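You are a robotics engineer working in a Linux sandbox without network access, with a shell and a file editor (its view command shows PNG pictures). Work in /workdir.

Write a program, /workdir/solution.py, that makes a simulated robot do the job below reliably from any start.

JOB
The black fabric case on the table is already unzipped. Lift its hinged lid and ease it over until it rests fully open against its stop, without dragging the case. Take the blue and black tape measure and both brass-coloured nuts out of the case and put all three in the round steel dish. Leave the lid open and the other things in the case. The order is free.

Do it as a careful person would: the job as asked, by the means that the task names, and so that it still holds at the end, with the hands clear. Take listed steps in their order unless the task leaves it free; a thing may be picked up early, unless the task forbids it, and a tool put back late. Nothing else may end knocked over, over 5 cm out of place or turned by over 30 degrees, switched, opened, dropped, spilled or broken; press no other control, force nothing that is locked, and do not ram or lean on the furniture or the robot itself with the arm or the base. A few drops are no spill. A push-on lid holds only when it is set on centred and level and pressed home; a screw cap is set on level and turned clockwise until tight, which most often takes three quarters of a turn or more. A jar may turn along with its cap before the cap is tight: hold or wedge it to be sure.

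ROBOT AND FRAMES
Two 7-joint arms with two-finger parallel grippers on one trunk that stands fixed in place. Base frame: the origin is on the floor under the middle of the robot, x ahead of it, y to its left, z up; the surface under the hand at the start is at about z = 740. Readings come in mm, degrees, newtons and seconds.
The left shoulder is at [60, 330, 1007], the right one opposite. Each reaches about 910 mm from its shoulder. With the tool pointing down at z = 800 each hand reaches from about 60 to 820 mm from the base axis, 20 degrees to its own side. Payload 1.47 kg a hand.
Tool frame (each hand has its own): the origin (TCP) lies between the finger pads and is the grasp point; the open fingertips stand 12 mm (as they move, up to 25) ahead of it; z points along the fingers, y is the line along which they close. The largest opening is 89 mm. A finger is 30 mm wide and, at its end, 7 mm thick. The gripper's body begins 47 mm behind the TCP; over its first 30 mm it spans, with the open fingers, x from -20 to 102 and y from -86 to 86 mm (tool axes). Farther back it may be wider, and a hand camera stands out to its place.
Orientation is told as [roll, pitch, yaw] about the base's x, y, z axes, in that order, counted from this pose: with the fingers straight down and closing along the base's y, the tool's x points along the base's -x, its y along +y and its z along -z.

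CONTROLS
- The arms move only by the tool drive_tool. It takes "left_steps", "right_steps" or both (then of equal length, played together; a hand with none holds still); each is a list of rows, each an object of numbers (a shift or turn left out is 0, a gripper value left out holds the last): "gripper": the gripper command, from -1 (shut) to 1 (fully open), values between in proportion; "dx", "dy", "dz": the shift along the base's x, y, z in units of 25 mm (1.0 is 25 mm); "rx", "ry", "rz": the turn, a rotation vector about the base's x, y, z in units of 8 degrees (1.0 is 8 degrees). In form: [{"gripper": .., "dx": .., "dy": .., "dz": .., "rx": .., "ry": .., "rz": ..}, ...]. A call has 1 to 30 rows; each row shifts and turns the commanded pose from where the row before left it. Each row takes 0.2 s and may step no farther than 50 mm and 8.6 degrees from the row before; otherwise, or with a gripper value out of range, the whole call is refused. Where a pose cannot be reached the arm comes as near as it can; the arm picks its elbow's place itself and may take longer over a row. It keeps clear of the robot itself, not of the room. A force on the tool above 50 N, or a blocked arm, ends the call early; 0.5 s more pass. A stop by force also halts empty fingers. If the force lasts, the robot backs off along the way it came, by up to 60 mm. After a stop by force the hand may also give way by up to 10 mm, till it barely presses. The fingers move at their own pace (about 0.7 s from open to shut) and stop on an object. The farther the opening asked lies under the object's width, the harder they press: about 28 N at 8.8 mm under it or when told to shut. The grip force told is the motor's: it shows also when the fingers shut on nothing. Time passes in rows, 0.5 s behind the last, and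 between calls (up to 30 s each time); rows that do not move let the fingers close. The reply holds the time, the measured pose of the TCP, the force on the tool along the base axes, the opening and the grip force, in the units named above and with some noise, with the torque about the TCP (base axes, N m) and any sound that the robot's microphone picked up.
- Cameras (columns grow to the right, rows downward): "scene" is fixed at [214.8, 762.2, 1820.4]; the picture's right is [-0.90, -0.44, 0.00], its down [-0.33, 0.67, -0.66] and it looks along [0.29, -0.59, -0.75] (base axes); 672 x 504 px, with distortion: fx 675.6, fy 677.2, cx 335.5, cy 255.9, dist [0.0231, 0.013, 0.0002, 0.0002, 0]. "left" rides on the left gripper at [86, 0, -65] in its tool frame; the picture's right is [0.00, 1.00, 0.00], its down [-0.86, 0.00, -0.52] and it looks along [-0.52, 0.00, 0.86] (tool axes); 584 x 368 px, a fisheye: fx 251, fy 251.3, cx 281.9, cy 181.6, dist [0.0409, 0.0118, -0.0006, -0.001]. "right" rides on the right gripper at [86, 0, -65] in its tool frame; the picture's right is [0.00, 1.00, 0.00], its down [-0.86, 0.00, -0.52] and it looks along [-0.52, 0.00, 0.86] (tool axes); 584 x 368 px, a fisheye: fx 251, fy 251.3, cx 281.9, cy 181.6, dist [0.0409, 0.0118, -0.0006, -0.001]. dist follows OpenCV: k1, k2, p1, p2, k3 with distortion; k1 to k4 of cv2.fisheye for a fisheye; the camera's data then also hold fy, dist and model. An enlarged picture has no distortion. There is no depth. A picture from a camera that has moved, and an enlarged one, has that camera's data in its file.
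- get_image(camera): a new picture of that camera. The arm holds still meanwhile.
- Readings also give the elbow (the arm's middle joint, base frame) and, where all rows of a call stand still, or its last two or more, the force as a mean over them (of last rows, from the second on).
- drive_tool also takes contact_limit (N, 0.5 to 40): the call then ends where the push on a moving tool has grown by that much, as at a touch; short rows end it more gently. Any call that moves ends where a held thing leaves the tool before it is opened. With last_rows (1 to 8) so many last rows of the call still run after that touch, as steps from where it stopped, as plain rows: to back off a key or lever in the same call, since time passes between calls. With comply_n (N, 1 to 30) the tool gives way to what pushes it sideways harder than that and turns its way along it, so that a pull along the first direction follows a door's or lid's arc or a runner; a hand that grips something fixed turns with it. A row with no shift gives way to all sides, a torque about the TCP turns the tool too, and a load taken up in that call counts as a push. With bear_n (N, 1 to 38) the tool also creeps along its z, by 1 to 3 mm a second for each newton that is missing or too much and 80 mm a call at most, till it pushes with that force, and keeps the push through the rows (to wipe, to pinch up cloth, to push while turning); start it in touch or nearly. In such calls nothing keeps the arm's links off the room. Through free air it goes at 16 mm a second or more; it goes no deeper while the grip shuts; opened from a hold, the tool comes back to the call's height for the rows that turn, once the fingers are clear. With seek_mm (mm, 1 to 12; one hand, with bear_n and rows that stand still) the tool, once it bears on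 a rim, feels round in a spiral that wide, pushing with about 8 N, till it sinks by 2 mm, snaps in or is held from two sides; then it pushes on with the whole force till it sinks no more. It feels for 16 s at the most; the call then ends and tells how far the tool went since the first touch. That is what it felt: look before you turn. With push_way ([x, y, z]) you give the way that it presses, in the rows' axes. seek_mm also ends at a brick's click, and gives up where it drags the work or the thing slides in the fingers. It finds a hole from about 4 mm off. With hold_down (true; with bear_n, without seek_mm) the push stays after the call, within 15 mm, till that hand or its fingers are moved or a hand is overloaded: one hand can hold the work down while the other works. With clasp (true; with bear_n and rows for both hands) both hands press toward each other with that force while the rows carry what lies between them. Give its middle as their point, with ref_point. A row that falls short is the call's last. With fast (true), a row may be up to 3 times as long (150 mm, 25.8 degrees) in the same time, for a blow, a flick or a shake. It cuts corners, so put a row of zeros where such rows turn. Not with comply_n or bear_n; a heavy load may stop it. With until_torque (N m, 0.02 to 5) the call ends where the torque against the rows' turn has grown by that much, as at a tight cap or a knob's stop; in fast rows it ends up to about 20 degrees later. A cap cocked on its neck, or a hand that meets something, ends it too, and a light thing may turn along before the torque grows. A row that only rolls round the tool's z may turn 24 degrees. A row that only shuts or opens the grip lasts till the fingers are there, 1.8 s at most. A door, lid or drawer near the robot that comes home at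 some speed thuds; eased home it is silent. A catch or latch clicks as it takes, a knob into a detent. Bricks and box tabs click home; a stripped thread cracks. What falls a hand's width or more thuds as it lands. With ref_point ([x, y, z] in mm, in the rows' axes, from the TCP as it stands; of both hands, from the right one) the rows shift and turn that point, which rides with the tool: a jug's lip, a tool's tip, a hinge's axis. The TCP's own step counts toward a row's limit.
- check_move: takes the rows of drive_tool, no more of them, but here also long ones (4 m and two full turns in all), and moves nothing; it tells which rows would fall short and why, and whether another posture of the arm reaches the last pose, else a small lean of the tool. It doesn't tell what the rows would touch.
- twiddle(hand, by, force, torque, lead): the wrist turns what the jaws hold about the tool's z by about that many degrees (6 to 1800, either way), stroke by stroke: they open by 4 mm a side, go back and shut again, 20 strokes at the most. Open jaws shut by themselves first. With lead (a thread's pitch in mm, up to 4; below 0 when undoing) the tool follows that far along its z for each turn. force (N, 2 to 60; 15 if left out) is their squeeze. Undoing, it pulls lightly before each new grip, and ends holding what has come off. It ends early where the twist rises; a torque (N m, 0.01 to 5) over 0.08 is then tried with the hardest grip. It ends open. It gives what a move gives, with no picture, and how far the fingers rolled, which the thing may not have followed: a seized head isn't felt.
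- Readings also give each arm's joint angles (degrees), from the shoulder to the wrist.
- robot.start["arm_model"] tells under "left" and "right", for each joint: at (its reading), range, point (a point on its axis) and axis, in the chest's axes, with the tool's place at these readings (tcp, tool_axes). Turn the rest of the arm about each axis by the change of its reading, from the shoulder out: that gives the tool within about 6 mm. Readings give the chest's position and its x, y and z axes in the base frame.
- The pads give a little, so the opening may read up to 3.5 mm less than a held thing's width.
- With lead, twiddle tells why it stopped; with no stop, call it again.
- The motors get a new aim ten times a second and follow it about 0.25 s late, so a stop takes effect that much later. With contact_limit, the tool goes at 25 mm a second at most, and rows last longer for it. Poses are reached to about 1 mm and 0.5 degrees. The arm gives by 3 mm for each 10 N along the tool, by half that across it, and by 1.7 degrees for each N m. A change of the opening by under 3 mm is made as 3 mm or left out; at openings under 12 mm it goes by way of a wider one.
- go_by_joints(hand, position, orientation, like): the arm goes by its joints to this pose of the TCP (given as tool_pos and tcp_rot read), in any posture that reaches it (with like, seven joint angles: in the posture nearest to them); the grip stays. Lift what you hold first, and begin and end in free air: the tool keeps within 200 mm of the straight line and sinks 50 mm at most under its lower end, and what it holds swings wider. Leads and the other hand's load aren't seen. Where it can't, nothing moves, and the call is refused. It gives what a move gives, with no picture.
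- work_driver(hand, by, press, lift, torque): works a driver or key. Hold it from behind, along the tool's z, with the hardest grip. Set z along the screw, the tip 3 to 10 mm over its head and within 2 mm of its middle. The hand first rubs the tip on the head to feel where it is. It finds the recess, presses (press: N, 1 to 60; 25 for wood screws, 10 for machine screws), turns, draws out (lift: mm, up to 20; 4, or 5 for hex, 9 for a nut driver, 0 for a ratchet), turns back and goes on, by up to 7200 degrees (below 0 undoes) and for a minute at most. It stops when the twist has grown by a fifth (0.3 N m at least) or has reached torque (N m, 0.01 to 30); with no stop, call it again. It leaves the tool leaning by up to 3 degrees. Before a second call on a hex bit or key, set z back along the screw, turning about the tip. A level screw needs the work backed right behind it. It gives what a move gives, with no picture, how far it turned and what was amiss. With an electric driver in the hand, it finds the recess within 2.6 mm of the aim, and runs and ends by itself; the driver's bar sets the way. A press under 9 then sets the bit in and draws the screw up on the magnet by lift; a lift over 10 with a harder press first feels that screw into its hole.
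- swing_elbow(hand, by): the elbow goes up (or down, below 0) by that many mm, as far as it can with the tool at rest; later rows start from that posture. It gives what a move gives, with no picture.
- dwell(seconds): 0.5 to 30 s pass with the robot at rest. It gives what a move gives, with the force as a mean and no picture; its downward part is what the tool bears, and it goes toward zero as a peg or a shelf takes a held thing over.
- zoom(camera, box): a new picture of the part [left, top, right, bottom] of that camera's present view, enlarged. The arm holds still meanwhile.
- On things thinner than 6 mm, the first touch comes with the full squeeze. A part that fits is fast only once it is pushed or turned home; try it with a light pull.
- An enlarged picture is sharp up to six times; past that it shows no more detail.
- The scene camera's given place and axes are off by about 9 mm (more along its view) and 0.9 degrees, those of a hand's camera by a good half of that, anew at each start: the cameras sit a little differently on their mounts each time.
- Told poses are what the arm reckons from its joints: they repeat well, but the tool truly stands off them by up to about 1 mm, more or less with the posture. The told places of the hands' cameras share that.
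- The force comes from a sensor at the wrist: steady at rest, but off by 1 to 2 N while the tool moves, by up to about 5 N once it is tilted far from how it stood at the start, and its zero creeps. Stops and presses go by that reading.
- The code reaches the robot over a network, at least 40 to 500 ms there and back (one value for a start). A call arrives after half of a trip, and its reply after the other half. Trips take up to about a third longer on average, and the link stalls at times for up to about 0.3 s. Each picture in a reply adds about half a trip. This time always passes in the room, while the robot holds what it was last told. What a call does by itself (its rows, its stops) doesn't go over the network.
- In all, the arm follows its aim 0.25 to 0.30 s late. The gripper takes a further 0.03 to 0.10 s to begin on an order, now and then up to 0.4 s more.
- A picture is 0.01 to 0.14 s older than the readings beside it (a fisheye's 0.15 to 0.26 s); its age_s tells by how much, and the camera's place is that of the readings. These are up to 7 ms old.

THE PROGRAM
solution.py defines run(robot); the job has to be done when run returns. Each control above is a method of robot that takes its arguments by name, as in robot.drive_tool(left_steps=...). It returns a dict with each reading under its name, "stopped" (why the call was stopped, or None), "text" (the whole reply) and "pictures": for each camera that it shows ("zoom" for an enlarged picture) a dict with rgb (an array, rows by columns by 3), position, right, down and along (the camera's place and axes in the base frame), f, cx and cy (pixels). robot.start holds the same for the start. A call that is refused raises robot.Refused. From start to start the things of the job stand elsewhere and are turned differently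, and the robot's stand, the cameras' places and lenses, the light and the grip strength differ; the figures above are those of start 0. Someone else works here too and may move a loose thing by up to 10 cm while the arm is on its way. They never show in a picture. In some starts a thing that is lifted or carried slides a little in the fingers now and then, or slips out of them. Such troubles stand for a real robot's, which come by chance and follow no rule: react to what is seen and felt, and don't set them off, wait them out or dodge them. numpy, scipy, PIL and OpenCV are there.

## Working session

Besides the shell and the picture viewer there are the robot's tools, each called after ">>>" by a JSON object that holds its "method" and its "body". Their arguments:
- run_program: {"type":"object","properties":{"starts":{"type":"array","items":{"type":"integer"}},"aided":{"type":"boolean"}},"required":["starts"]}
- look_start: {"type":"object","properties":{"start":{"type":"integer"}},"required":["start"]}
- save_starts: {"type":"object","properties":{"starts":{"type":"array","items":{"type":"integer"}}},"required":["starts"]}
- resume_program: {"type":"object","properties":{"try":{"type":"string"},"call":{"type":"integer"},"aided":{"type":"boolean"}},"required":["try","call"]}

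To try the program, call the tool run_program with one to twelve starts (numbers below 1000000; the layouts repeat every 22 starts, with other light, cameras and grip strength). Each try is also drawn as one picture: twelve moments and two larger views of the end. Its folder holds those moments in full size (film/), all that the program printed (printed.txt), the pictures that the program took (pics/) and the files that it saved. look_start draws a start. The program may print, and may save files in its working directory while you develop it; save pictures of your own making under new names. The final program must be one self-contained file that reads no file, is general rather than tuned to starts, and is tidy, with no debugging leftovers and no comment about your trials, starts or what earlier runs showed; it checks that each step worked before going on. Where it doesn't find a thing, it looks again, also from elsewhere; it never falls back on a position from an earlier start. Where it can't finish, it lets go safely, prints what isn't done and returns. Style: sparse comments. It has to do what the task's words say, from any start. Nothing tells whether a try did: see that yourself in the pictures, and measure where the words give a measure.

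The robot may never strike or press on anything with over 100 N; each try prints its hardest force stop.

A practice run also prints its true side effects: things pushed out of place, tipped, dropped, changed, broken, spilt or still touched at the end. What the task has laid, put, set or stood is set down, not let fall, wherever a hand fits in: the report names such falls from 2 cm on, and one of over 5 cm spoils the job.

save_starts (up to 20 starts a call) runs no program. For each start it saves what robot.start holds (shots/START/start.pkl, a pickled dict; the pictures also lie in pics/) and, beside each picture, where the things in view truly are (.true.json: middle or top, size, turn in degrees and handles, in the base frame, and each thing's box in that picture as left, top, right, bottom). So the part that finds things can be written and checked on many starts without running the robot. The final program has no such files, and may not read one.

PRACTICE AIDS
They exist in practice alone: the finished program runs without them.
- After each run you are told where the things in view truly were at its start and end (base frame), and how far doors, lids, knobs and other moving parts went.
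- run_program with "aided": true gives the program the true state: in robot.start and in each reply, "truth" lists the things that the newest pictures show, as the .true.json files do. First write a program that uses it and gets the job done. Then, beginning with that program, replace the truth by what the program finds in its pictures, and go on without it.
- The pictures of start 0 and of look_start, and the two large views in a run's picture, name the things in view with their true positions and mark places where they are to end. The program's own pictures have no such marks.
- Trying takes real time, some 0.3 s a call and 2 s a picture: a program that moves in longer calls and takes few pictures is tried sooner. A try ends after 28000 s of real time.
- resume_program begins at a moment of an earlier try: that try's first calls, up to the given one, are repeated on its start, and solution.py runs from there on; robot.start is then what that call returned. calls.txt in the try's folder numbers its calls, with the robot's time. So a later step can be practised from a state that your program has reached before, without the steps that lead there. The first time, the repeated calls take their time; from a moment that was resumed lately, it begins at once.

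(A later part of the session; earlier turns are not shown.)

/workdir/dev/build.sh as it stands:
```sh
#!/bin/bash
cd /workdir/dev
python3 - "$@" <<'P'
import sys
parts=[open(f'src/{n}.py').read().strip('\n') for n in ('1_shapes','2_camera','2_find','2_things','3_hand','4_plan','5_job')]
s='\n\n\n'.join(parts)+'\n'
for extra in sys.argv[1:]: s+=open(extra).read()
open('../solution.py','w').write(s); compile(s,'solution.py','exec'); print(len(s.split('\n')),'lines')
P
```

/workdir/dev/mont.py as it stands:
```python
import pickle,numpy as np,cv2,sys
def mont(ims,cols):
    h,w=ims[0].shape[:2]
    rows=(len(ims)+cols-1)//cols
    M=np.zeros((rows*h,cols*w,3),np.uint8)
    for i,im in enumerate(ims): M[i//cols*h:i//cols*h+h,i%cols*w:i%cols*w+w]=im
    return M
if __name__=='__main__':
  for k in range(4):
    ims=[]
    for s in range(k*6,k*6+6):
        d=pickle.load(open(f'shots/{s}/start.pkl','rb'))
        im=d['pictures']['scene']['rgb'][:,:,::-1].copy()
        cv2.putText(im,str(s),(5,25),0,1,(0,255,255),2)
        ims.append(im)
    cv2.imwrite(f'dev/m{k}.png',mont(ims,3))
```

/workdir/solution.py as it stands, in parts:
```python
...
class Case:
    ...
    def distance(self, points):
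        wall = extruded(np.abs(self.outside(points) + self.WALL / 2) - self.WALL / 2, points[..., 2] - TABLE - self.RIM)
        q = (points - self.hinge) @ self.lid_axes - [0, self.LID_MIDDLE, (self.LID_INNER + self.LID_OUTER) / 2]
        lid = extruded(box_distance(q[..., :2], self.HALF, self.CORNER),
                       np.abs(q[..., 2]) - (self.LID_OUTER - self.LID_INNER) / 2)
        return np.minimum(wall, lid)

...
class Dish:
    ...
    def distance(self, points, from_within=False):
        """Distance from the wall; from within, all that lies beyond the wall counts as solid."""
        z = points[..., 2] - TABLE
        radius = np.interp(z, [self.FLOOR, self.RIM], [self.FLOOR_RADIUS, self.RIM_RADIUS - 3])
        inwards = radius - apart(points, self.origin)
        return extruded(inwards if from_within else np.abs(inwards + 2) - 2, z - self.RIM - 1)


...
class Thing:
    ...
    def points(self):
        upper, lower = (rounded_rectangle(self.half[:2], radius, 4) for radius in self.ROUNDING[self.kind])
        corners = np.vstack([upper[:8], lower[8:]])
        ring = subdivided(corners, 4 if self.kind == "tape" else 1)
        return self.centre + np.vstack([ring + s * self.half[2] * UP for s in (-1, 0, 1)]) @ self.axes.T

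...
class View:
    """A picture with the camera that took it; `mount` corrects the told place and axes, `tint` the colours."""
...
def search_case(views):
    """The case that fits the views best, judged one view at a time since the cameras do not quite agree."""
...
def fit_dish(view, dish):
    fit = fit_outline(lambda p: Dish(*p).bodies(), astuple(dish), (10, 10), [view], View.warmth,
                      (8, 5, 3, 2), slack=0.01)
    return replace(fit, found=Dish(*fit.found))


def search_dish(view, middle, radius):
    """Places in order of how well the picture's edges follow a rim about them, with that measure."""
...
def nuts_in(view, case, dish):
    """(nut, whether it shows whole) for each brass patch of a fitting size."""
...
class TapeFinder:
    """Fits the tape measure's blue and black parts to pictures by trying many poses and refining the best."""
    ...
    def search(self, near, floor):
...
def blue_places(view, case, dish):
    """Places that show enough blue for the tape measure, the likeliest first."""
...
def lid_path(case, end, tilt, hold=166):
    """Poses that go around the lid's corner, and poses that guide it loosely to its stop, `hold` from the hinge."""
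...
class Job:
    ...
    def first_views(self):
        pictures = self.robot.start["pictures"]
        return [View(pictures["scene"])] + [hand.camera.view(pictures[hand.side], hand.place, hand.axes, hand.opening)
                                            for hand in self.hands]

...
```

```bash
cd /workdir/dev; cat > /tmp/eq.py <<'P'
import pickle,sys,types,glob,numpy as np
def load(d,name):
    s='\n\n\n'.join(open(f'{d}/{n}.py').read() for n in ('1_shapes','2_camera','2_find','2_things','3_hand','4_plan','5_job'))
    m=types.ModuleType(name); sys.modules[name]=m; exec(compile(s,name,'exec'),m.__dict__); return m
out=[]
for m in (load('src_v5','a'),load('src','b')):
    res=[]
    for run in ('029_start95','029_start100'):
        st=pickle.load(open(f'../runs/{run}/start.pkl','rb'))
        job=m.Job(types.SimpleNamespace(start=st)); views=job.first_views()
        case=m.search_case(views); dish=m.search_dish(views[0],m.WORK_AREA,650)[0][0]; dish=m.fit_dish(views[0],dish).found
        res+=list(m.astuple(case))+list(m.astuple(dish))
        case=m.replace(case,angle=170.)
        p=pickle.load(open(glob.glob(f'../runs/{run}/p07*')[0],'rb')); v=m.View(p['pic'])
        for n,w in m.nuts_in(v,case,dish): res+=list(n.centre)+[w]
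        t,match=m.TapeFinder([v]).search(m.blue_places(v,case,dish)[0],743.); res+=list(t.centre)+[match, t.points().sum()]
        res+=[sum(x[2] for x in m.lid_path(case if 0 else m.replace(case,angle=50.),1,45)[1]), dish.distance(t.points()).sum()]
    out.append(np.array(res,float))
print(np.abs(out[0]-out[1]).max(), len(out[0])); print(out[1].round(1))
P
python3 /tmp/eq.py; rm -rf src_v6; cp -r src src_v6; ./build.sh; tail -15 ../solution.py; md5sum ../solution.py
```

```text
0.0 42
[7.626000e+02 1.327000e+02 1.270000e+01 4.850000e+01 3.994000e+02
 2.795000e+02 7.547000e+02 1.028000e+02 7.485000e+02 1.000000e+00
 7.486000e+02 1.766000e+02 7.485000e+02 1.000000e+00 7.785000e+02
 1.409000e+02 7.765000e+02 9.000000e-01 3.245627e+05 3.286500e+03
 6.423200e+04 7.674000e+02 1.497000e+02 1.180000e+01 4.900000e+01
 3.665000e+02 4.850000e+01 7.595000e+02 1.015000e+02 7.485000e+02
 1.000000e+00 7.529000e+02 1.786000e+02 7.485000e+02 1.000000e+00
 8.018000e+02 1.793000e+02 7.811000e+02 3.000000e-01 3.394226e+05
 3.286500e+03 7.482600e+04]
1713 lines
        undone = [] if self.lid_open else ["the lid is not open"]
        undone += [f"{number - self.count(kind)} x {kind} not in the dish"
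                   for kind, number in self.WANTED.items() if self.count(kind) < number]
        if undone:
            print("Not done: " + "; ".join(undone))
        else:
            print("Done: the lid is open and all three things are in the dish.")


def run(robot):
    job = Job(robot)
    with noting_trouble():
        job.work()
    job.withdraw()
    job.report()
c9ca040a57c7dd4833c5676a58e9ebd8  ../solution.py
```

>>> {"method": "run_program", "body": {"starts": [1000,1001,1002,1003,1004,1005,1006,1007,1008,1009,1010,1011]}}

```text
start 1000: the program ran to its end; ended at 216 s after 129 calls; force stops 0; side effects: none; picture: runs/030_start1000/film.png
truly, at the start (base frame, mm): case lid middle [726.0, 98.0, 845.0], turned to 49.6 degrees (shut 0.0, open 170.0); tape measure middle [735.0, 139.0, 776.0], turned 10.0 degrees; parts dish middle [282.0, 58.0, 761.0], turned 103.0 degrees; axle nut middle [705.0, 176.0, 748.0], turned -90.0 degrees; axle nut middle [711.0, 100.0, 748.0], turned -70.0 degrees
truly, at the end (base frame, mm): case lid middle [756.0, -40.0, 774.0], turned to 170.0 degrees (shut 0.0, open 170.0); tape measure middle [255.0, 49.0, 787.0], turned -66.0 degrees; parts dish middle [282.0, 58.0, 761.0], turned 103.0 degrees; axle nut middle [301.0, 86.0, 759.0], turned 174.0 degrees; axle nut middle [309.0, 45.0, 759.0], turned -80.0 degrees; plus key middle [566.0, 346.0, 785.0], slid to -0.0 (shut 0.0, open 2.0); power key middle [553.0, 344.0, 771.0], slid to -0.0 (shut 0.0, open 2.0); minus key middle [540.0, 342.0, 757.0], slid to -0.0 (shut 0.0, open 2.0); display lead middle [573.0, 439.0, 752.0]; handlebar display middle [583.0, 319.0, 767.0], turned -90.0 degrees; throttle grip middle [655.0,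 431.0, 760.0], turned to -0.0 degrees (shut 0.0, open 65.0)
truly, parts that move: case lid turns from 0 (shut) to 170 (open) degrees: 49.6 at the start, 49.6 to 170 on the way, 170 at the end; right clamp screw turns from 0 (shut) to 360 (open) degrees: -0 at the start, -0 to -0 on the way, -0 at the end; zip slider slides from 0 (shut) to 197 (open) mm: 197 at the start, 197 to 197 on the way, 197 at the end; plus key slides from 0 (shut) to 2 (open) mm: -0 at the start, -0 to -0 on the way, -0 at the end; right clamp band turns from 0 (shut) to 15 (open) degrees: 0 at the start, 0 to 0 on the way, 0 at the end; throttle grip turns from 0 (shut) to 65 (open) degrees: -0 at the start, -0 to -0 on the way, -0 at the end; power key slides from 0 (shut) to 2 (open) mm: -0 at the start, -0 to -0 on the way, -0 at the end; left clamp screw turns from 0 (shut) to 360 (open) degrees: 0 at the start, 0 to 0 on the way, 0 at the end
Done: the lid is open and all three things are in the dish.

start 1001: the program ran to its end; ended at 656 s after 450 calls; force stops 0; side effects: none; picture: runs/030_start1001/film.png
truly, at the start (base frame, mm): case lid middle [726.0, 98.0, 845.0], turned to 49.6 degrees (shut 0.0, open 170.0); tape measure middle [735.0, 139.0, 776.0], turned 10.0 degrees; parts dish middle [348.0, 226.0, 761.0], turned 73.0 degrees; axle nut middle [705.0, 176.0, 748.0], turned -90.0 degrees; axle nut middle [711.0, 100.0, 748.0], turned -70.0 degrees; plus key middle [566.0, 346.0, 785.0], slid to -0.0 (shut 0.0, open 2.0); power key middle [553.0, 344.0, 771.0], slid to -0.0 (shut 0.0, open 2.0); handlebar display middle [583.0, 319.0, 767.0], turned -90.0 degrees; minus key middle [540.0, 342.0, 757.0], slid to -0.0 (shut 0.0, open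 2.0); kit hex key middle [640.0, 121.0, 745.0], turned -70.0 degrees; display lead middle [573.0, 439.0, 752.0]
truly, at the end (base frame, mm): case lid middle [756.0, -39.0, 774.0], turned to 170.0 degrees (shut 0.0, open 170.0); tape measure middle [530.0, 215.0, 756.0], turned -60.0 degrees; parts dish middle [348.0, 226.0, 761.0], turned 73.0 degrees; axle nut middle [361.0, 252.0, 759.0], turned -96.0 degrees; axle nut middle [381.0, 216.0, 759.0], turned -81.0 degrees; plus key middle [566.0, 346.0, 785.0], slid to -0.0 (shut 0.0, open 2.0); power key middle [553.0, 344.0, 771.0], slid to -0.0 (shut 0.0, open 2.0); minus key middle [540.0, 342.0, 757.0], slid to -0.0 (shut 0.0, open 2.0); display lead middle [573.0, 439.0, 752.0]; handlebar display middle [583.0, 319.0, 767.0], turned -90.0 degrees; throttle grip middle [655.0, 431.0, 760.0], turned to -0.0 degrees (shut 0.0, open 65.0)
truly, parts that move: case lid turns from 0 (shut) to 170 (open) degrees: 49.6 at the start, 49.6 to 170 on the way, 170 at the end; plus key slides from 0 (shut) to 2 (open) mm: -0 at the start, -0 to -0 on the way, -0 at the end; power key slides from 0 (shut) to 2 (open) mm: -0 at the start, -0 to -0 on the way, -0 at the end; minus key slides from 0 (shut) to 2 (open) mm: -0 at the start, -0 to -0 on the way, -0 at the end; zip slider slides from 0 (shut) to 197 (open) mm: 197 at the start, 197 to 197 on the way, 197 at the end; right clamp screw turns from 0 (shut) to 360 (open) degrees: -0 at the start, -0 to -0 on the way, -0 at the end; right clamp band turns from 0 (shut) to 15 (open) degrees: 0 at the start, 0 to 0 on the way, 0 at the end; throttle grip turns from 0 (shut) to 65 (open) degrees: -0 at the start, -0 to -0 on the way, -0 at the end
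the tape slipped out of the fingers
Not done: 1 x tape not in the dish

start 1002: the program ran to its end; ended at 247 s after 128 calls; force stops 0; side effects: none; picture: runs/030_start1002/film.png
truly, at the start (base frame, mm): case lid middle [776.0, 98.0, 845.0], turned to 49.6 degrees (shut 0.0, open 170.0); tape measure middle [785.0, 139.0, 776.0], turned 10.0 degrees; parts dish middle [366.0, 28.0, 761.0], turned -18.0 degrees; axle nut middle [755.0, 176.0, 748.0], turned -90.0 degrees; axle nut middle [761.0, 100.0, 748.0], turned -70.0 degrees
truly, at the end (base frame, mm): case lid middle [806.0, -40.0, 774.0], turned to 170.0 degrees (shut 0.0, open 170.0); tape measure middle [342.0, 21.0, 787.0], turned -74.0 degrees; parts dish middle [366.0, 28.0, 761.0], turned -18.0 degrees; axle nut middle [395.0, 18.0, 759.0], turned -89.0 degrees; axle nut middle [389.0, 59.0, 759.0], turned -142.0 degrees; plus key middle [616.0, 346.0, 785.0], slid to -0.0 (shut 0.0, open 2.0); power key middle [603.0, 344.0, 771.0], slid to -0.0 (shut 0.0, open 2.0); minus key middle [590.0, 342.0, 757.0], slid to -0.0 (shut 0.0, open 2.0); display lead middle [623.0, 439.0, 752.0]; handlebar display middle [633.0, 319.0, 767.0], turned -90.0 degrees
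truly, parts that move: case lid turns from 0 (shut) to 170 (open) degrees: 49.6 at the start, 49.6 to 170 on the way, 170 at the end; zip slider slides from 0 (shut) to 197 (open) mm: 197 at the start, 197 to 197 on the way, 197 at the end; right clamp screw turns from 0 (shut) to 360 (open) degrees: -0 at the start, -0 to -0 on the way, -0 at the end; right clamp band turns from 0 (shut) to 15 (open) degrees: 0 at the start, 0 to 0 on the way, 0 at the end; plus key slides from 0 (shut) to 2 (open) mm: -0 at the start, -0 to -0 on the way, -0 at the end; power key slides from 0 (shut) to 2 (open) mm: -0 at the start, -0 to -0 on the way, -0 at the end; minus key slides from 0 (shut) to 2 (open) mm: -0 at the start, -0 to -0 on the way, -0 at the end; left clamp screw turns from 0 (shut) to 360 (open) degrees: 0 at the start, 0 to 0 on the way, 0 at the end
Done: the lid is open and all three things are in the dish.

start 1003: the program ran to its end; ended at 212 s after 127 calls; force stops 0; side effects: none; picture: runs/030_start1003/film.png
truly, at the start (base frame, mm): case lid middle [776.0, 99.0, 845.0], turned to 49.6 degrees (shut 0.0, open 170.0); tape measure middle [785.0, 140.0, 776.0], turned 10.0 degrees; parts dish middle [412.0, -7.0, 761.0], turned 14.0 degrees; axle nut middle [755.0, 176.0, 748.0], turned -90.0 degrees; axle nut middle [761.0, 101.0, 748.0], turned -70.0 degrees
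truly, at the end (base frame, mm): case lid middle [806.0, -40.0, 774.0], turned to 170.0 degrees (shut 0.0, open 170.0); tape measure middle [395.0, -26.0, 787.0], turned -43.0 degrees; parts dish middle [412.0, -7.0, 761.0], turned 14.0 degrees; axle nut middle [440.0, 2.0, 759.0], turned -60.0 degrees; axle nut middle [411.0, 36.0, 759.0], turned -148.0 degrees; plus key middle [616.0, 346.0, 785.0], slid to -0.0 (shut 0.0, open 2.0); power key middle [603.0, 344.0, 771.0], slid to -0.0 (shut 0.0, open 2.0); minus key middle [590.0, 343.0, 757.0], slid to -0.0 (shut 0.0, open 2.0); display lead middle [623.0, 439.0, 752.0]; handlebar display middle [633.0, 319.0, 767.0], turned -90.0 degrees
truly, parts that move: case lid turns from 0 (shut) to 170 (open) degrees: 49.6 at the start, 49.6 to 170 on the way, 170 at the end; plus key slides from 0 (shut) to 2 (open) mm: -0 at the start, -0 to -0 on the way, -0 at the end; power key slides from 0 (shut) to 2 (open) mm: -0 at the start, -0 to -0 on the way, -0 at the end; minus key slides from 0 (shut) to 2 (open) mm: -0 at the start, -0 to -0 on the way, -0 at the end; right clamp screw turns from 0 (shut) to 360 (open) degrees: -0 at the start, -0 to -0 on the way, -0 at the end; zip slider slides from 0 (shut) to 197 (open) mm: 197 at the start, 197 to 197 on the way, 197 at the end; left clamp screw turns from 0 (shut) to 360 (open) degrees: 0 at the start, 0 to 0 on the way, 0 at the end; right clamp band turns from 0 (shut) to 15 (open) degrees: 0 at the start, 0 to 0 on the way, 0 at the end
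Done: the lid is open and all three things are in the dish.

start 1004: the program ran to its end; ended at 211 s after 128 calls; force stops 0; side effects: none; picture: runs/030_start1004/film.png
truly, at the start (base frame, mm): case lid middle [776.0, 98.0, 845.0], turned to 49.6 degrees (shut 0.0, open 170.0); tape measure middle [785.0, 139.0, 776.0], turned 10.0 degrees; parts dish middle [397.0, 80.0, 761.0], turned 47.0 degrees; axle nut middle [755.0, 176.0, 748.0], turned -90.0 degrees; axle nut middle [761.0, 100.0, 748.0], turned -70.0 degrees
truly, at the end (base frame, mm): case lid middle [806.0, -40.0, 774.0], turned to 170.0 degrees (shut 0.0, open 170.0); tape measure middle [375.0, 63.0, 787.0], turned -51.0 degrees; parts dish middle [397.0, 80.0, 761.0], turned 47.0 degrees; axle nut middle [426.0, 83.0, 759.0], turned -84.0 degrees; axle nut middle [403.0, 121.0, 759.0], turned -141.0 degrees; plus key middle [616.0, 346.0, 785.0], slid to -0.0 (shut 0.0, open 2.0); power key middle [603.0, 344.0, 771.0], slid to -0.0 (shut 0.0, open 2.0); minus key middle [590.0, 342.0, 757.0], slid to -0.0 (shut 0.0, open 2.0); display lead middle [623.0, 439.0, 752.0]; handlebar display middle [633.0, 319.0, 767.0], turned -90.0 degrees
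truly, parts that move: case lid turns from 0 (shut) to 170 (open) degrees: 49.6 at the start, 49.6 to 170 on the way, 170 at the end; power key slides from 0 (shut) to 2 (open) mm: -0 at the start, -0 to -0 on the way, -0 at the end; minus key slides from 0 (shut) to 2 (open) mm: -0 at the start, -0 to -0 on the way, -0 at the end; plus key slides from 0 (shut) to 2 (open) mm: -0 at the start, -0 to -0 on the way, -0 at the end; zip slider slides from 0 (shut) to 197 (open) mm: 197 at the start, 197 to 197 on the way, 197 at the end; right clamp screw turns from 0 (shut) to 360 (open) degrees: -0 at the start, -0 to -0 on the way, -0 at the end; right clamp band turns from 0 (shut) to 15 (open) degrees: 0 at the start, 0 to 0 on the way, 0 at the end; left clamp screw turns from 0 (shut) to 360 (open) degrees: 0 at the start, 0 to 0 on the way, 0 at the end
Done: the lid is open and all three things are in the dish.

start 1005: the program ran to its end; ended at 276 s after 140 calls; force stops 0; side effects: none; picture: runs/030_start1005/film.png
truly, at the start (base frame, mm): case lid middle [726.0, 98.0, 845.0], turned to 49.6 degrees (shut 0.0, open 170.0); tape measure middle [735.0, 139.0, 776.0], turned 10.0 degrees; parts dish middle [375.0, 130.0, 761.0], turned 46.0 degrees; axle nut middle [705.0, 176.0, 748.0], turned -90.0 degrees; axle nut middle [711.0, 100.0, 748.0], turned -70.0 degrees; plus key middle [566.0, 346.0, 785.0], slid to -0.0 (shut 0.0, open 2.0); power key middle [553.0, 344.0, 771.0], slid to -0.0 (shut 0.0, open 2.0); minus key middle [540.0, 342.0, 757.0], slid to -0.0 (shut 0.0, open 2.0); handlebar display middle [583.0, 319.0, 767.0], turned -90.0 degrees; display lead middle [573.0, 439.0, 752.0]; throttle grip middle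 [655.0, 431.0, 760.0], turned to -0.0 degrees (shut 0.0, open 65.0); kit hex key middle [640.0, 121.0, 745.0], turned -70.0 degrees
truly, at the end (base frame, mm): case lid middle [756.0, -40.0, 774.0], turned to 170.0 degrees (shut 0.0, open 170.0); tape measure middle [362.0, 107.0, 787.0], turned -33.0 degrees; parts dish middle [375.0, 130.0, 761.0], turned 46.0 degrees; axle nut middle [370.0, 166.0, 759.0], turned -97.0 degrees; axle nut middle [406.0, 135.0, 759.0], turned -48.0 degrees; plus key middle [566.0, 346.0, 785.0], slid to -0.0 (shut 0.0, open 2.0); power key middle [553.0, 344.0, 771.0], slid to -0.0 (shut 0.0, open 2.0); minus key middle [540.0, 342.0, 757.0], slid to -0.0 (shut 0.0, open 2.0); display lead middle [573.0, 439.0, 752.0]; handlebar display middle [583.0, 319.0, 767.0], turned -90.0 degrees; throttle grip middle [655.0, 431.0, 760.0], turned to -0.0 degrees (shut 0.0, open 65.0)
truly, parts that move: case lid turns from 0 (shut) to 170 (open) degrees: 49.6 at the start, 49.6 to 170 on the way, 170 at the end; plus key slides from 0 (shut) to 2 (open) mm: -0 at the start, -0 to -0 on the way, -0 at the end; power key slides from 0 (shut) to 2 (open) mm: -0 at the start, -0 to -0 on the way, -0 at the end; minus key slides from 0 (shut) to 2 (open) mm: -0 at the start, -0 to -0 on the way, -0 at the end; throttle grip turns from 0 (shut) to 65 (open) degrees: -0 at the start, -0 to -0 on the way, -0 at the end; right clamp screw turns from 0 (shut) to 360 (open) degrees: -0 at the start, -0 to -0 on the way, -0 at the end; zip slider slides from 0 (shut) to 197 (open) mm: 197 at the start, 197 to 197 on the way, 197 at the end; right clamp band turns from 0 (shut) to 15 (open) degrees: 0 at the start, 0 to 0 on the way, 0 at the end
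the nut is not where it was
Done: the lid is open and all three things are in the dish.

start 1006: the program ran to its end; ended at 210 s after 128 calls; force stops 0; side effects: none; picture: runs/030_start1006/film.png
truly, at the start (base frame, mm): case lid middle [776.0, 99.0, 845.0], turned to 49.6 degrees (shut 0.0, open 170.0); tape measure middle [785.0, 140.0, 776.0], turned 10.0 degrees; parts dish middle [516.0, 115.0, 761.0], turned 3.0 degrees; axle nut middle [755.0, 176.0, 748.0], turned -90.0 degrees; axle nut middle [761.0, 101.0, 748.0], turned -70.0 degrees
truly, at the end (base frame, mm): case lid middle [806.0, -39.0, 774.0], turned to 170.0 degrees (shut 0.0, open 170.0); tape measure middle [502.0, 93.0, 787.0], turned -25.0 degrees; parts dish middle [516.0, 115.0, 761.0], turned 3.0 degrees; axle nut middle [541.0, 124.0, 759.0], turned -27.0 degrees; axle nut middle [510.0, 154.0, 759.0], turned -108.0 degrees; plus key middle [616.0, 346.0, 785.0], slid to -0.0 (shut 0.0, open 2.0); power key middle [603.0, 344.0, 771.0], slid to -0.0 (shut 0.0, open 2.0); minus key middle [590.0, 343.0, 757.0], slid to -0.0 (shut 0.0, open 2.0); display lead middle [623.0, 439.0, 752.0]; handlebar display middle [633.0, 319.0, 767.0], turned -90.0 degrees
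truly, parts that move: case lid turns from 0 (shut) to 170 (open) degrees: 49.6 at the start, 49.6 to 170 on the way, 170 at the end; plus key slides from 0 (shut) to 2 (open) mm: -0 at the start, -0 to -0 on the way, -0 at the end; power key slides from 0 (shut) to 2 (open) mm: -0 at the start, -0 to -0 on the way, -0 at the end; minus key slides from 0 (shut) to 2 (open) mm: -0 at the start, -0 to -0 on the way, -0 at the end; zip slider slides from 0 (shut) to 197 (open) mm: 197 at the start, 197 to 197 on the way, 197 at the end; right clamp screw turns from 0 (shut) to 360 (open) degrees: -0 at the start, -0 to -0 on the way, -0 at the end; right clamp band turns from 0 (shut) to 15 (open) degrees: 0 at the start, 0 to 0 on the way, 0 at the end; left clamp screw turns from 0 (shut) to 360 (open) degrees: 0 at the start, 0 to 0 on the way, 0 at the end
Done: the lid is open and all three things are in the dish.

start 1007: the program ran to its end; ended at 236 s after 128 calls; force stops 0; side effects: none; picture: runs/030_start1007/film.png
truly, at the start (base frame, mm): case lid middle [776.0, 98.0, 845.0], turned to 49.6 degrees (shut 0.0, open 170.0); tape measure middle [785.0, 139.0, 776.0], turned 10.0 degrees; parts dish middle [411.0, 24.0, 761.0], turned 103.0 degrees; axle nut middle [755.0, 176.0, 748.0], turned -90.0 degrees; axle nut middle [761.0, 100.0, 748.0], turned -70.0 degrees; plus key middle [616.0, 346.0, 785.0], slid to -0.0 (shut 0.0, open 2.0); power key middle [603.0, 344.0, 771.0], slid to -0.0 (shut 0.0, open 2.0); handlebar display middle [633.0, 319.0, 767.0], turned -90.0 degrees; minus key middle [590.0, 342.0, 757.0], slid to -0.0 (shut 0.0, open 2.0); kit hex key middle [690.0, 121.0, 745.0], turned -70.0 degrees
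truly, at the end (base frame, mm): case lid middle [806.0, -40.0, 774.0], turned to 170.0 degrees (shut 0.0, open 170.0); tape measure middle [394.0, 5.0, 787.0], turned -41.0 degrees; parts dish middle [411.0, 24.0, 761.0], turned 103.0 degrees; axle nut middle [422.0, 56.0, 759.0], turned -163.0 degrees; axle nut middle [447.0, 21.0, 759.0], turned 168.0 degrees; plus key middle [616.0, 346.0, 785.0], slid to -0.0 (shut 0.0, open 2.0); power key middle [603.0, 344.0, 771.0], slid to -0.0 (shut 0.0, open 2.0); minus key middle [590.0, 342.0, 757.0], slid to -0.0 (shut 0.0, open 2.0); display lead middle [623.0, 439.0, 752.0]; handlebar display middle [633.0, 319.0, 767.0], turned -90.0 degrees
truly, parts that move: case lid turns from 0 (shut) to 170 (open) degrees: 49.6 at the start, 49.6 to 170 on the way, 170 at the end; plus key slides from 0 (shut) to 2 (open) mm: -0 at the start, -0 to -0 on the way, -0 at the end; power key slides from 0 (shut) to 2 (open) mm: -0 at the start, -0 to -0 on the way, -0 at the end; minus key slides from 0 (shut) to 2 (open) mm: -0 at the start, -0 to -0 on the way, -0 at the end; right clamp screw turns from 0 (shut) to 360 (open) degrees: -0 at the start, -0 to -0 on the way, -0 at the end; zip slider slides from 0 (shut) to 197 (open) mm: 197 at the start, 197 to 197 on the way, 197 at the end; right clamp band turns from 0 (shut) to 15 (open) degrees: 0 at the start, 0 to 0 on the way, 0 at the end; left clamp screw turns from 0 (shut) to 360 (open) degrees: 0 at the start, 0 to 0 on the way, 0 at the end
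Done: the lid is open and all three things are in the dish.

start 1008: the program ran to its end; ended at 267 s after 127 calls; force stops 0; side effects: none; picture: runs/030_start1008/film.png
truly, at the start (base frame, mm): case lid middle [726.0, 98.0, 845.0], turned to 49.6 degrees (shut 0.0, open 170.0); tape measure middle [735.0, 139.0, 776.0], turned 10.0 degrees; parts dish middle [269.0, -75.0, 761.0], turned 74.0 degrees; axle nut middle [705.0, 176.0, 748.0], turned -90.0 degrees; axle nut middle [711.0, 100.0, 748.0], turned -70.0 degrees
truly, at the end (base frame, mm): case lid middle [756.0, -40.0, 774.0], turned to 170.0 degrees (shut 0.0, open 170.0); tape measure middle [243.0, -81.0, 787.0], turned -77.0 degrees; parts dish middle [269.0, -75.0, 761.0], turned 74.0 degrees; axle nut middle [297.0, -89.0, 759.0], turned -94.0 degrees; axle nut middle [292.0, -46.0, 759.0], turned 177.0 degrees; plus key middle [566.0, 346.0, 785.0], slid to -0.0 (shut 0.0, open 2.0); power key middle [553.0, 344.0, 771.0], slid to -0.0 (shut 0.0, open 2.0); minus key middle [540.0, 342.0, 757.0], slid to -0.0 (shut 0.0, open 2.0); display lead middle [573.0, 439.0, 752.0]; handlebar display middle [583.0, 319.0, 767.0], turned -90.0 degrees; throttle grip middle [655.0, 431.0, 760.0], turned to -0.0 degrees (shut 0.0, open 65.0)
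truly, parts that move: case lid turns from 0 (shut) to 170 (open) degrees: 49.6 at the start, 49.6 to 170 on the way, 170 at the end; throttle grip turns from 0 (shut) to 65 (open) degrees: -0 at the start, -0 to -0 on the way, -0 at the end; minus key slides from 0 (shut) to 2 (open) mm: -0 at the start, -0 to -0 on the way, -0 at the end; zip slider slides from 0 (shut) to 197 (open) mm: 197 at the start, 197 to 197 on the way, 197 at the end; right clamp screw turns from 0 (shut) to 360 (open) degrees: -0 at the start, -0 to -0 on the way, -0 at the end; right clamp band turns from 0 (shut) to 15 (open) degrees: 0 at the start, 0 to 0 on the way, 0 at the end; plus key slides from 0 (shut) to 2 (open) mm: -0 at the start, -0 to -0 on the way, -0 at the end; power key slides from 0 (shut) to 2 (open) mm: -0 at the start, -0 to -0 on the way, -0 at the end
Done: the lid is open and all three things are in the dish.

start 1009: the program ran to its end; ended at 389 s after 203 calls; force stops 0; side effects: none; picture: runs/030_start1009/film.png
truly, at the start (base frame, mm): case lid middle [776.0, 98.0, 845.0], turned to 49.6 degrees (shut 0.0, open 170.0); tape measure middle [785.0, 139.0, 776.0], turned 10.0 degrees; parts dish middle [352.0, 20.0, 761.0], turned 72.0 degrees; axle nut middle [755.0, 176.0, 748.0], turned -90.0 degrees; axle nut middle [761.0, 100.0, 748.0], turned -70.0 degrees; plus key middle [616.0, 346.0, 785.0], slid to -0.0 (shut 0.0, open 2.0); power key middle [603.0, 344.0, 771.0], slid to -0.0 (shut 0.0, open 2.0); minus key middle [590.0, 342.0, 757.0], slid to -0.0 (shut 0.0, open 2.0); handlebar display middle [633.0, 319.0, 767.0], turned -90.0 degrees
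truly, at the end (base frame, mm): case lid middle [805.0, -38.0, 774.0], turned to 170.0 degrees (shut 0.0, open 170.0); tape measure middle [362.0, 6.0, 770.0], turned 20.0 degrees; parts dish middle [353.0, 20.0, 761.0], turned 71.0 degrees; axle nut middle [337.0, 61.0, 759.0], turned -152.0 degrees; axle nut middle [317.0, 52.0, 759.0], turned -122.0 degrees; plus key middle [616.0, 346.0, 785.0], slid to -0.0 (shut 0.0, open 2.0); power key middle [603.0, 344.0, 771.0], slid to -0.0 (shut 0.0, open 2.0); minus key middle [590.0, 342.0, 757.0], slid to -0.0 (shut 0.0, open 2.0); display lead middle [623.0, 439.0, 752.0]; handlebar display middle [633.0, 319.0, 767.0], turned -90.0 degrees
truly, parts that move: case lid turns from 0 (shut) to 170 (open) degrees: 49.6 at the start, 49.6 to 170 on the way, 170 at the end; plus key slides from 0 (shut) to 2 (open) mm: -0 at the start, -0 to -0 on the way, -0 at the end; power key slides from 0 (shut) to 2 (open) mm: -0 at the start, -0 to -0 on the way, -0 at the end; minus key slides from 0 (shut) to 2 (open) mm: -0 at the start, -0 to -0 on the way, -0 at the end; right clamp screw turns from 0 (shut) to 360 (open) degrees: -0 at the start, -0 to -0 on the way, -0 at the end; zip slider slides from 0 (shut) to 197 (open) mm: 197 at the start, 197 to 197 on the way, 197 at the end; right clamp band turns from 0 (shut) to 15 (open) degrees: 0 at the start, 0 to 0 on the way, 0 at the end; left clamp screw turns from 0 (shut) to 360 (open) degrees: 0 at the start, 0 to 0 on the way, 0 at the end
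the tape slipped out of the fingers
the nut is not where it was
the nut slipped out of the fingers
Done: the lid is open and all three things are in the dish.

start 1010: the program ran to its end; ended at 291 s after 178 calls; force stops 0; side effects: none; picture: runs/030_start1010/film.png
truly, at the start (base frame, mm): case lid middle [726.0, 48.0, 845.0], turned to 49.6 degrees (shut 0.0, open 170.0); tape measure middle [735.0, 89.0, 776.0], turned 10.0 degrees; parts dish middle [282.0, 72.0, 761.0], turned 45.0 degrees; axle nut middle [705.0, 126.0, 748.0], turned -90.0 degrees; axle nut middle [711.0, 50.0, 748.0], turned -70.0 degrees; plus key middle [566.0, 296.0, 785.0], slid to -0.0 (shut 0.0, open 2.0); power key middle [553.0, 294.0, 771.0], slid to -0.0 (shut 0.0, open 2.0); handlebar display middle [583.0, 269.0, 767.0], turned -90.0 degrees; display lead middle [573.0, 389.0, 752.0]; kit hex key middle [640.0, 71.0, 745.0], turned -70.0 degrees
truly, at the end (base frame, mm): case lid middle [757.0, -90.0, 774.0], turned to 170.0 degrees (shut 0.0, open 170.0); tape measure middle [256.0, 64.0, 787.0], turned -79.0 degrees; parts dish middle [282.0, 72.0, 761.0], turned 45.0 degrees; axle nut middle [310.0, 54.0, 759.0], turned -137.0 degrees; axle nut middle [298.0, 93.0, 759.0], turned -50.0 degrees; display lead middle [573.0, 389.0, 752.0]; plus key middle [566.0, 296.0, 785.0], slid to -0.0 (shut 0.0, open 2.0); power key middle [553.0, 294.0, 771.0], slid to -0.0 (shut 0.0, open 2.0); minus key middle [540.0, 292.0, 757.0], slid to -0.0 (shut 0.0, open 2.0); handlebar display middle [583.0, 269.0, 767.0], turned -90.0 degrees; cut-off brake middle [618.0, -358.0, 756.0], turned -90.0 degrees
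truly, parts that move: case lid turns from 0 (shut) to 170 (open) degrees: 49.6 at the start, 49.6 to 170 on the way, 170 at the end; plus key slides from 0 (shut) to 2 (open) mm: -0 at the start, -0 to -0 on the way, -0 at the end; power key slides from 0 (shut) to 2 (open) mm: -0 at the start, -0 to -0 on the way, -0 at the end; minus key slides from 0 (shut) to 2 (open) mm: -0 at the start, -0 to -0 on the way, -0 at the end; right clamp screw turns from 0 (shut) to 360 (open) degrees: -0 at the start, -0 to -0 on the way, -0 at the end; zip slider slides from 0 (shut) to 197 (open) mm: 197 at the start, 197 to 197 on the way, 197 at the end; right clamp band turns from 0 (shut) to 15 (open) degrees: 0 at the start, 0 to 0 on the way, 0 at the end; throttle grip turns from 0 (shut) to 65 (open) degrees: -0 at the start, -0 to -0 on the way, -0 at the end
the tape slipped out of the fingers
the nut slipped out of the fingers
the nut is not where it was
Done: the lid is open and all three things are in the dish.

start 1011: the program ran to its end; ended at 253 s after 128 calls; force stops 0; side effects: none; picture: runs/030_start1011/film.png
truly, at the start (base frame, mm): case lid middle [776.0, 98.0, 845.0], turned to 49.6 degrees (shut 0.0, open 170.0); tape measure middle [785.0, 139.0, 776.0], turned 10.0 degrees; parts dish middle [449.0, 283.0, 761.0], turned -97.0 degrees; axle nut middle [755.0, 176.0, 748.0], turned -90.0 degrees; axle nut middle [761.0, 100.0, 748.0], turned -70.0 degrees
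truly, at the end (base frame, mm): case lid middle [806.0, -40.0, 774.0], turned to 170.0 degrees (shut 0.0, open 170.0); tape measure middle [440.0, 309.0, 787.0], turned 8.0 degrees; parts dish middle [449.0, 283.0, 761.0], turned -97.0 degrees; axle nut middle [469.0, 261.0, 759.0], turned -114.0 degrees; axle nut middle [430.0, 247.0, 759.0], turned -7.0 degrees; plus key middle [616.0, 346.0, 785.0], slid to -0.0 (shut 0.0, open 2.0); power key middle [603.0, 344.0, 771.0], slid to -0.0 (shut 0.0, open 2.0); minus key middle [590.0, 342.0, 757.0], slid to -0.0 (shut 0.0, open 2.0); display lead middle [623.0, 439.0, 752.0]; handlebar display middle [633.0, 319.0, 767.0], turned -90.0 degrees
truly, parts that move: case lid turns from 0 (shut) to 170 (open) degrees: 49.6 at the start, 49.6 to 170 on the way, 170 at the end; plus key slides from 0 (shut) to 2 (open) mm: -0 at the start, -0 to -0 on the way, -0 at the end; power key slides from 0 (shut) to 2 (open) mm: -0 at the start, -0 to -0 on the way, -0 at the end; minus key slides from 0 (shut) to 2 (open) mm: -0 at the start, -0 to -0 on the way, -0 at the end; throttle grip turns from 0 (shut) to 65 (open) degrees: -0 at the start, -0 to -0 on the way, -0 at the end; zip slider slides from 0 (shut) to 197 (open) mm: 197 at the start, 197 to 197 on the way, 197 at the end; right clamp screw turns from 0 (shut) to 360 (open) degrees: -0 at the start, -0 to -0 on the way, -0 at the end; right clamp band turns from 0 (shut) to 15 (open) degrees: 0 at the start, 0 to 0 on the way, 0 at the end
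Done: the lid is open and all three things are in the dish.
```

View /workdir/runs/030_start1001/film.png

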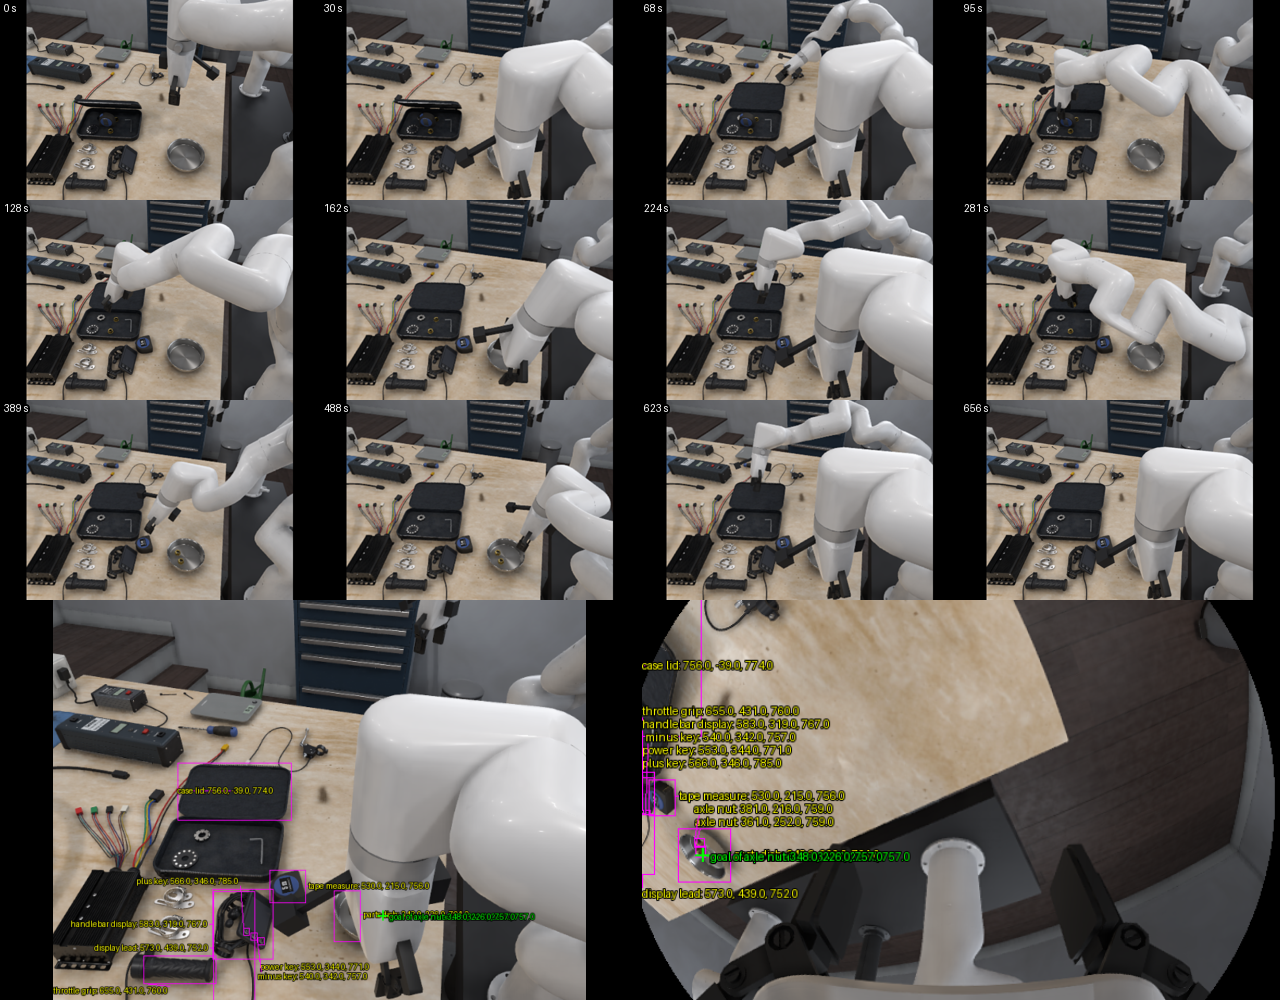

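```bash
cd /workdir/runs/030_start1001; ls; ls pics | grep png | tr '\n' ' '; head -c 1500 calls.txt; cat /workdir/dev/view.py
```

```text
calls.txt
film
film.png
pics
printed.txt
solution.py
000_left.png 000_right.png 000_scene.png 006_left.png 010_left.png 016_right.png 020_right.png 025_right.png 040_left.png 044_left.png 047_left.png 051_left.png 055_left.png 067_left.png 070_left.png 074_left.png 077_left.png 081_left.png 082_scene.png 085_left.png 088_left.png 092_left.png 095_left.png 099_left.png 102_left.png 105_left.png 109_left.png 114_left.png 117_left.png 121_left.png 124_left.png 127_left.png 131_left.png 134_left.png 138_left.png 142_right.png 146_right.png 149_right.png 152_right.png 156_right.png 160_right.png 165_right.png 168_right.png 171_right.png 174_right.png 179_right.png 183_right.png 187_right.png 190_right.png 194_right.png 199_left.png 202_left.png 215_left.png 225_left.png 228_left.png 231_left.png 234_left.png 247_left.png 257_left.png 260_left.png 261_scene.png 264_left.png 267_left.png 270_left.png 273_left.png 276_left.png 281_left.png 284_left.png 287_left.png 290_left.png 293_left.png 297_left.png 300_left.png 303_left.png 306_left.png 310_right.png 314_right.png 317_right.png 320_right.png 324_right.png 328_right.png 332_right.png 335_right.png 338_right.png 341_right.png 345_right.png 350_right.png 353_right.png 356_right.png 360_right.png 364_left.png 368_left.png 371_left.png 374_left.png 377_left.png 380_left.png 381_scene.png 384_left.png 387_left.png 390_left.png 393_left.png 396_left.png 400_left.png 403_left.png 407_left.png 410_left.png 413_left.png 416_left.png 419_left.png 422_left.png 425_left.png 430_right.png 433_right.png 436_right.png 439_right.png 443_right.png 448_right.png 451_right.png 454_right.png 457_right.png 460_right.png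 464_right.png 468_right.png 472_right.png 475_right.png 479_right.png 483_left.png 486_left.png 489_left.png 492_left.png 495_left.png 1 7.1 s drive_tool
2 12.2 s drive_tool
3 13.1 s drive_tool
4 13.2 s get_image
5 20.0 s drive_tool
6 20.8 s drive_tool
7 20.9 s get_image
8 29.9 s drive_tool
9 35.3 s drive_tool
10 37.0 s drive_tool
11 37.0 s get_image
12 39.5 s drive_tool
13 40.4 s drive_tool
14 40.5 s get_image
15 41.5 s drive_tool
16 46.1 s drive_tool
17 46.9 s drive_tool
18 47.0 s get_image
19 54.4 s drive_tool
20 62.2 s drive_tool
21 68.5 s drive_tool
22 70.3 s drive_tool
23 71.5 s drive_tool
24 75.5 s drive_tool
25 81.1 s go_by_joints
26 84.9 s drive_tool
27 85.8 s drive_tool
28 85.8 s get_image
29 89.1 s drive_tool
30 89.9 s drive_tool
31 90.0 s get_image
32 92.4 s drive_tool
33 93.2 s drive_tool
34 93.3 s get_image
35 94.7 s drive_tool
36 95.6 s drive_tool
37 95.7 s get_image
38 99.1 s drive_tool
39 99.9 s drive_tool
40 100.0 s get_image
41 101.8 s drive_tool
42 103.0 s drive_tool
43 103.9 s drive_tool
44 105.7 s drive_tool
45 109.2 s drive_tool
46 112.8 s dwell
47 113.6 s drive_tool
48 115.5 s drive_tool
49 116.3 s drive_tool
50 116.4 s get_image
51 117.8 s drive_tool
52 118.6 s drive_tool
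53 118.7 s get_image
54 120.8 s drive_tool
55 121.7 s drive_tool
56 121.8 s get_image
57 123.6 s drive_tool
58 124.5 s drive_tool
59 124.5 s get_image
60 127.0 s drive_tool
61 127.8 s drive_tool
62 127.9 s get_image
63 128.2 s get_image
64 130.0 s drive_tool
65 130.9 s drive_tool
66 130.9 s get_image
67 132.5 s drive_tool
68 133.3 s drive_tool
69 133.4 s get_image
70 135.5 s drive_tool
71 136.3 s drive_tool
72 136.4import pickle,sys,numpy as np,cv2
sys.path.insert(0,'/workdir/dev')
from mont import mont
import argparse
ap=argparse.ArgumentParser(); ap.add_argument('f',nargs='+'); ap.add_argument('-c',type=int,default=2); ap.add_argument('-s',type=float,default=1.5); ap.add_argument('-g',type=float,default=0.7); ap.add_argument('-o',default='/workdir/dev/v.png')
a=ap.parse_args()
ims=[]
for f in a.f:
    if f.endswith('.pkl'): im=pickle.load(open(f,'rb'))['pic']['rgb'][:,:,::-1]
    else: im=cv2.imread(f)
    im=(255*(im/255.)**a.g).astype(np.uint8)
    im=cv2.resize(im,None,fx=a.s,fy=a.s,interpolation=cv2.INTER_CUBIC if a.s>1 else cv2.INTER_AREA)
    cv2.putText(im,f.split('/')[-1][:-4],(5,20),0,.6,(0,255,255),2); ims.append(im)
h=max(i.shape[0] for i in ims); w=max(i.shape[1] for i in ims)
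ims=[cv2.copyMakeBorder(i,0,h-i.shape[0],0,w-i.shape[1],cv2.BORDER_CONSTANT) for i in ims]
cv2.imwrite(a.o,mont(ims,a.c))
```

```bash
cd /workdir/runs/030_start1001/pics; python3 /workdir/dev/view.py 067_left.png 070_left.png 074_left.png 077_left.png 081_left.png 082_scene.png 085_left.png 088_left.png 092_left.png 095_left.png 099_left.png 102_left.png -c 3 -s 0.9 -g 1; cat 085_left.json
```

```text
{"position": [556.8, 223.9, 999.3], "right": [-0.2091, -0.978, -0.0003], "down": [-0.9589, 0.2049, 0.1962], "along": [-0.1917, 0.0413, -0.9805], "f": 251.0, "cx": 281.9, "cy": 181.6, "fy": 251.3, "dist": [0.0409, 0.0118, -0.0006, -0.001], "model": "fisheye", "age_s": 0.195}
```

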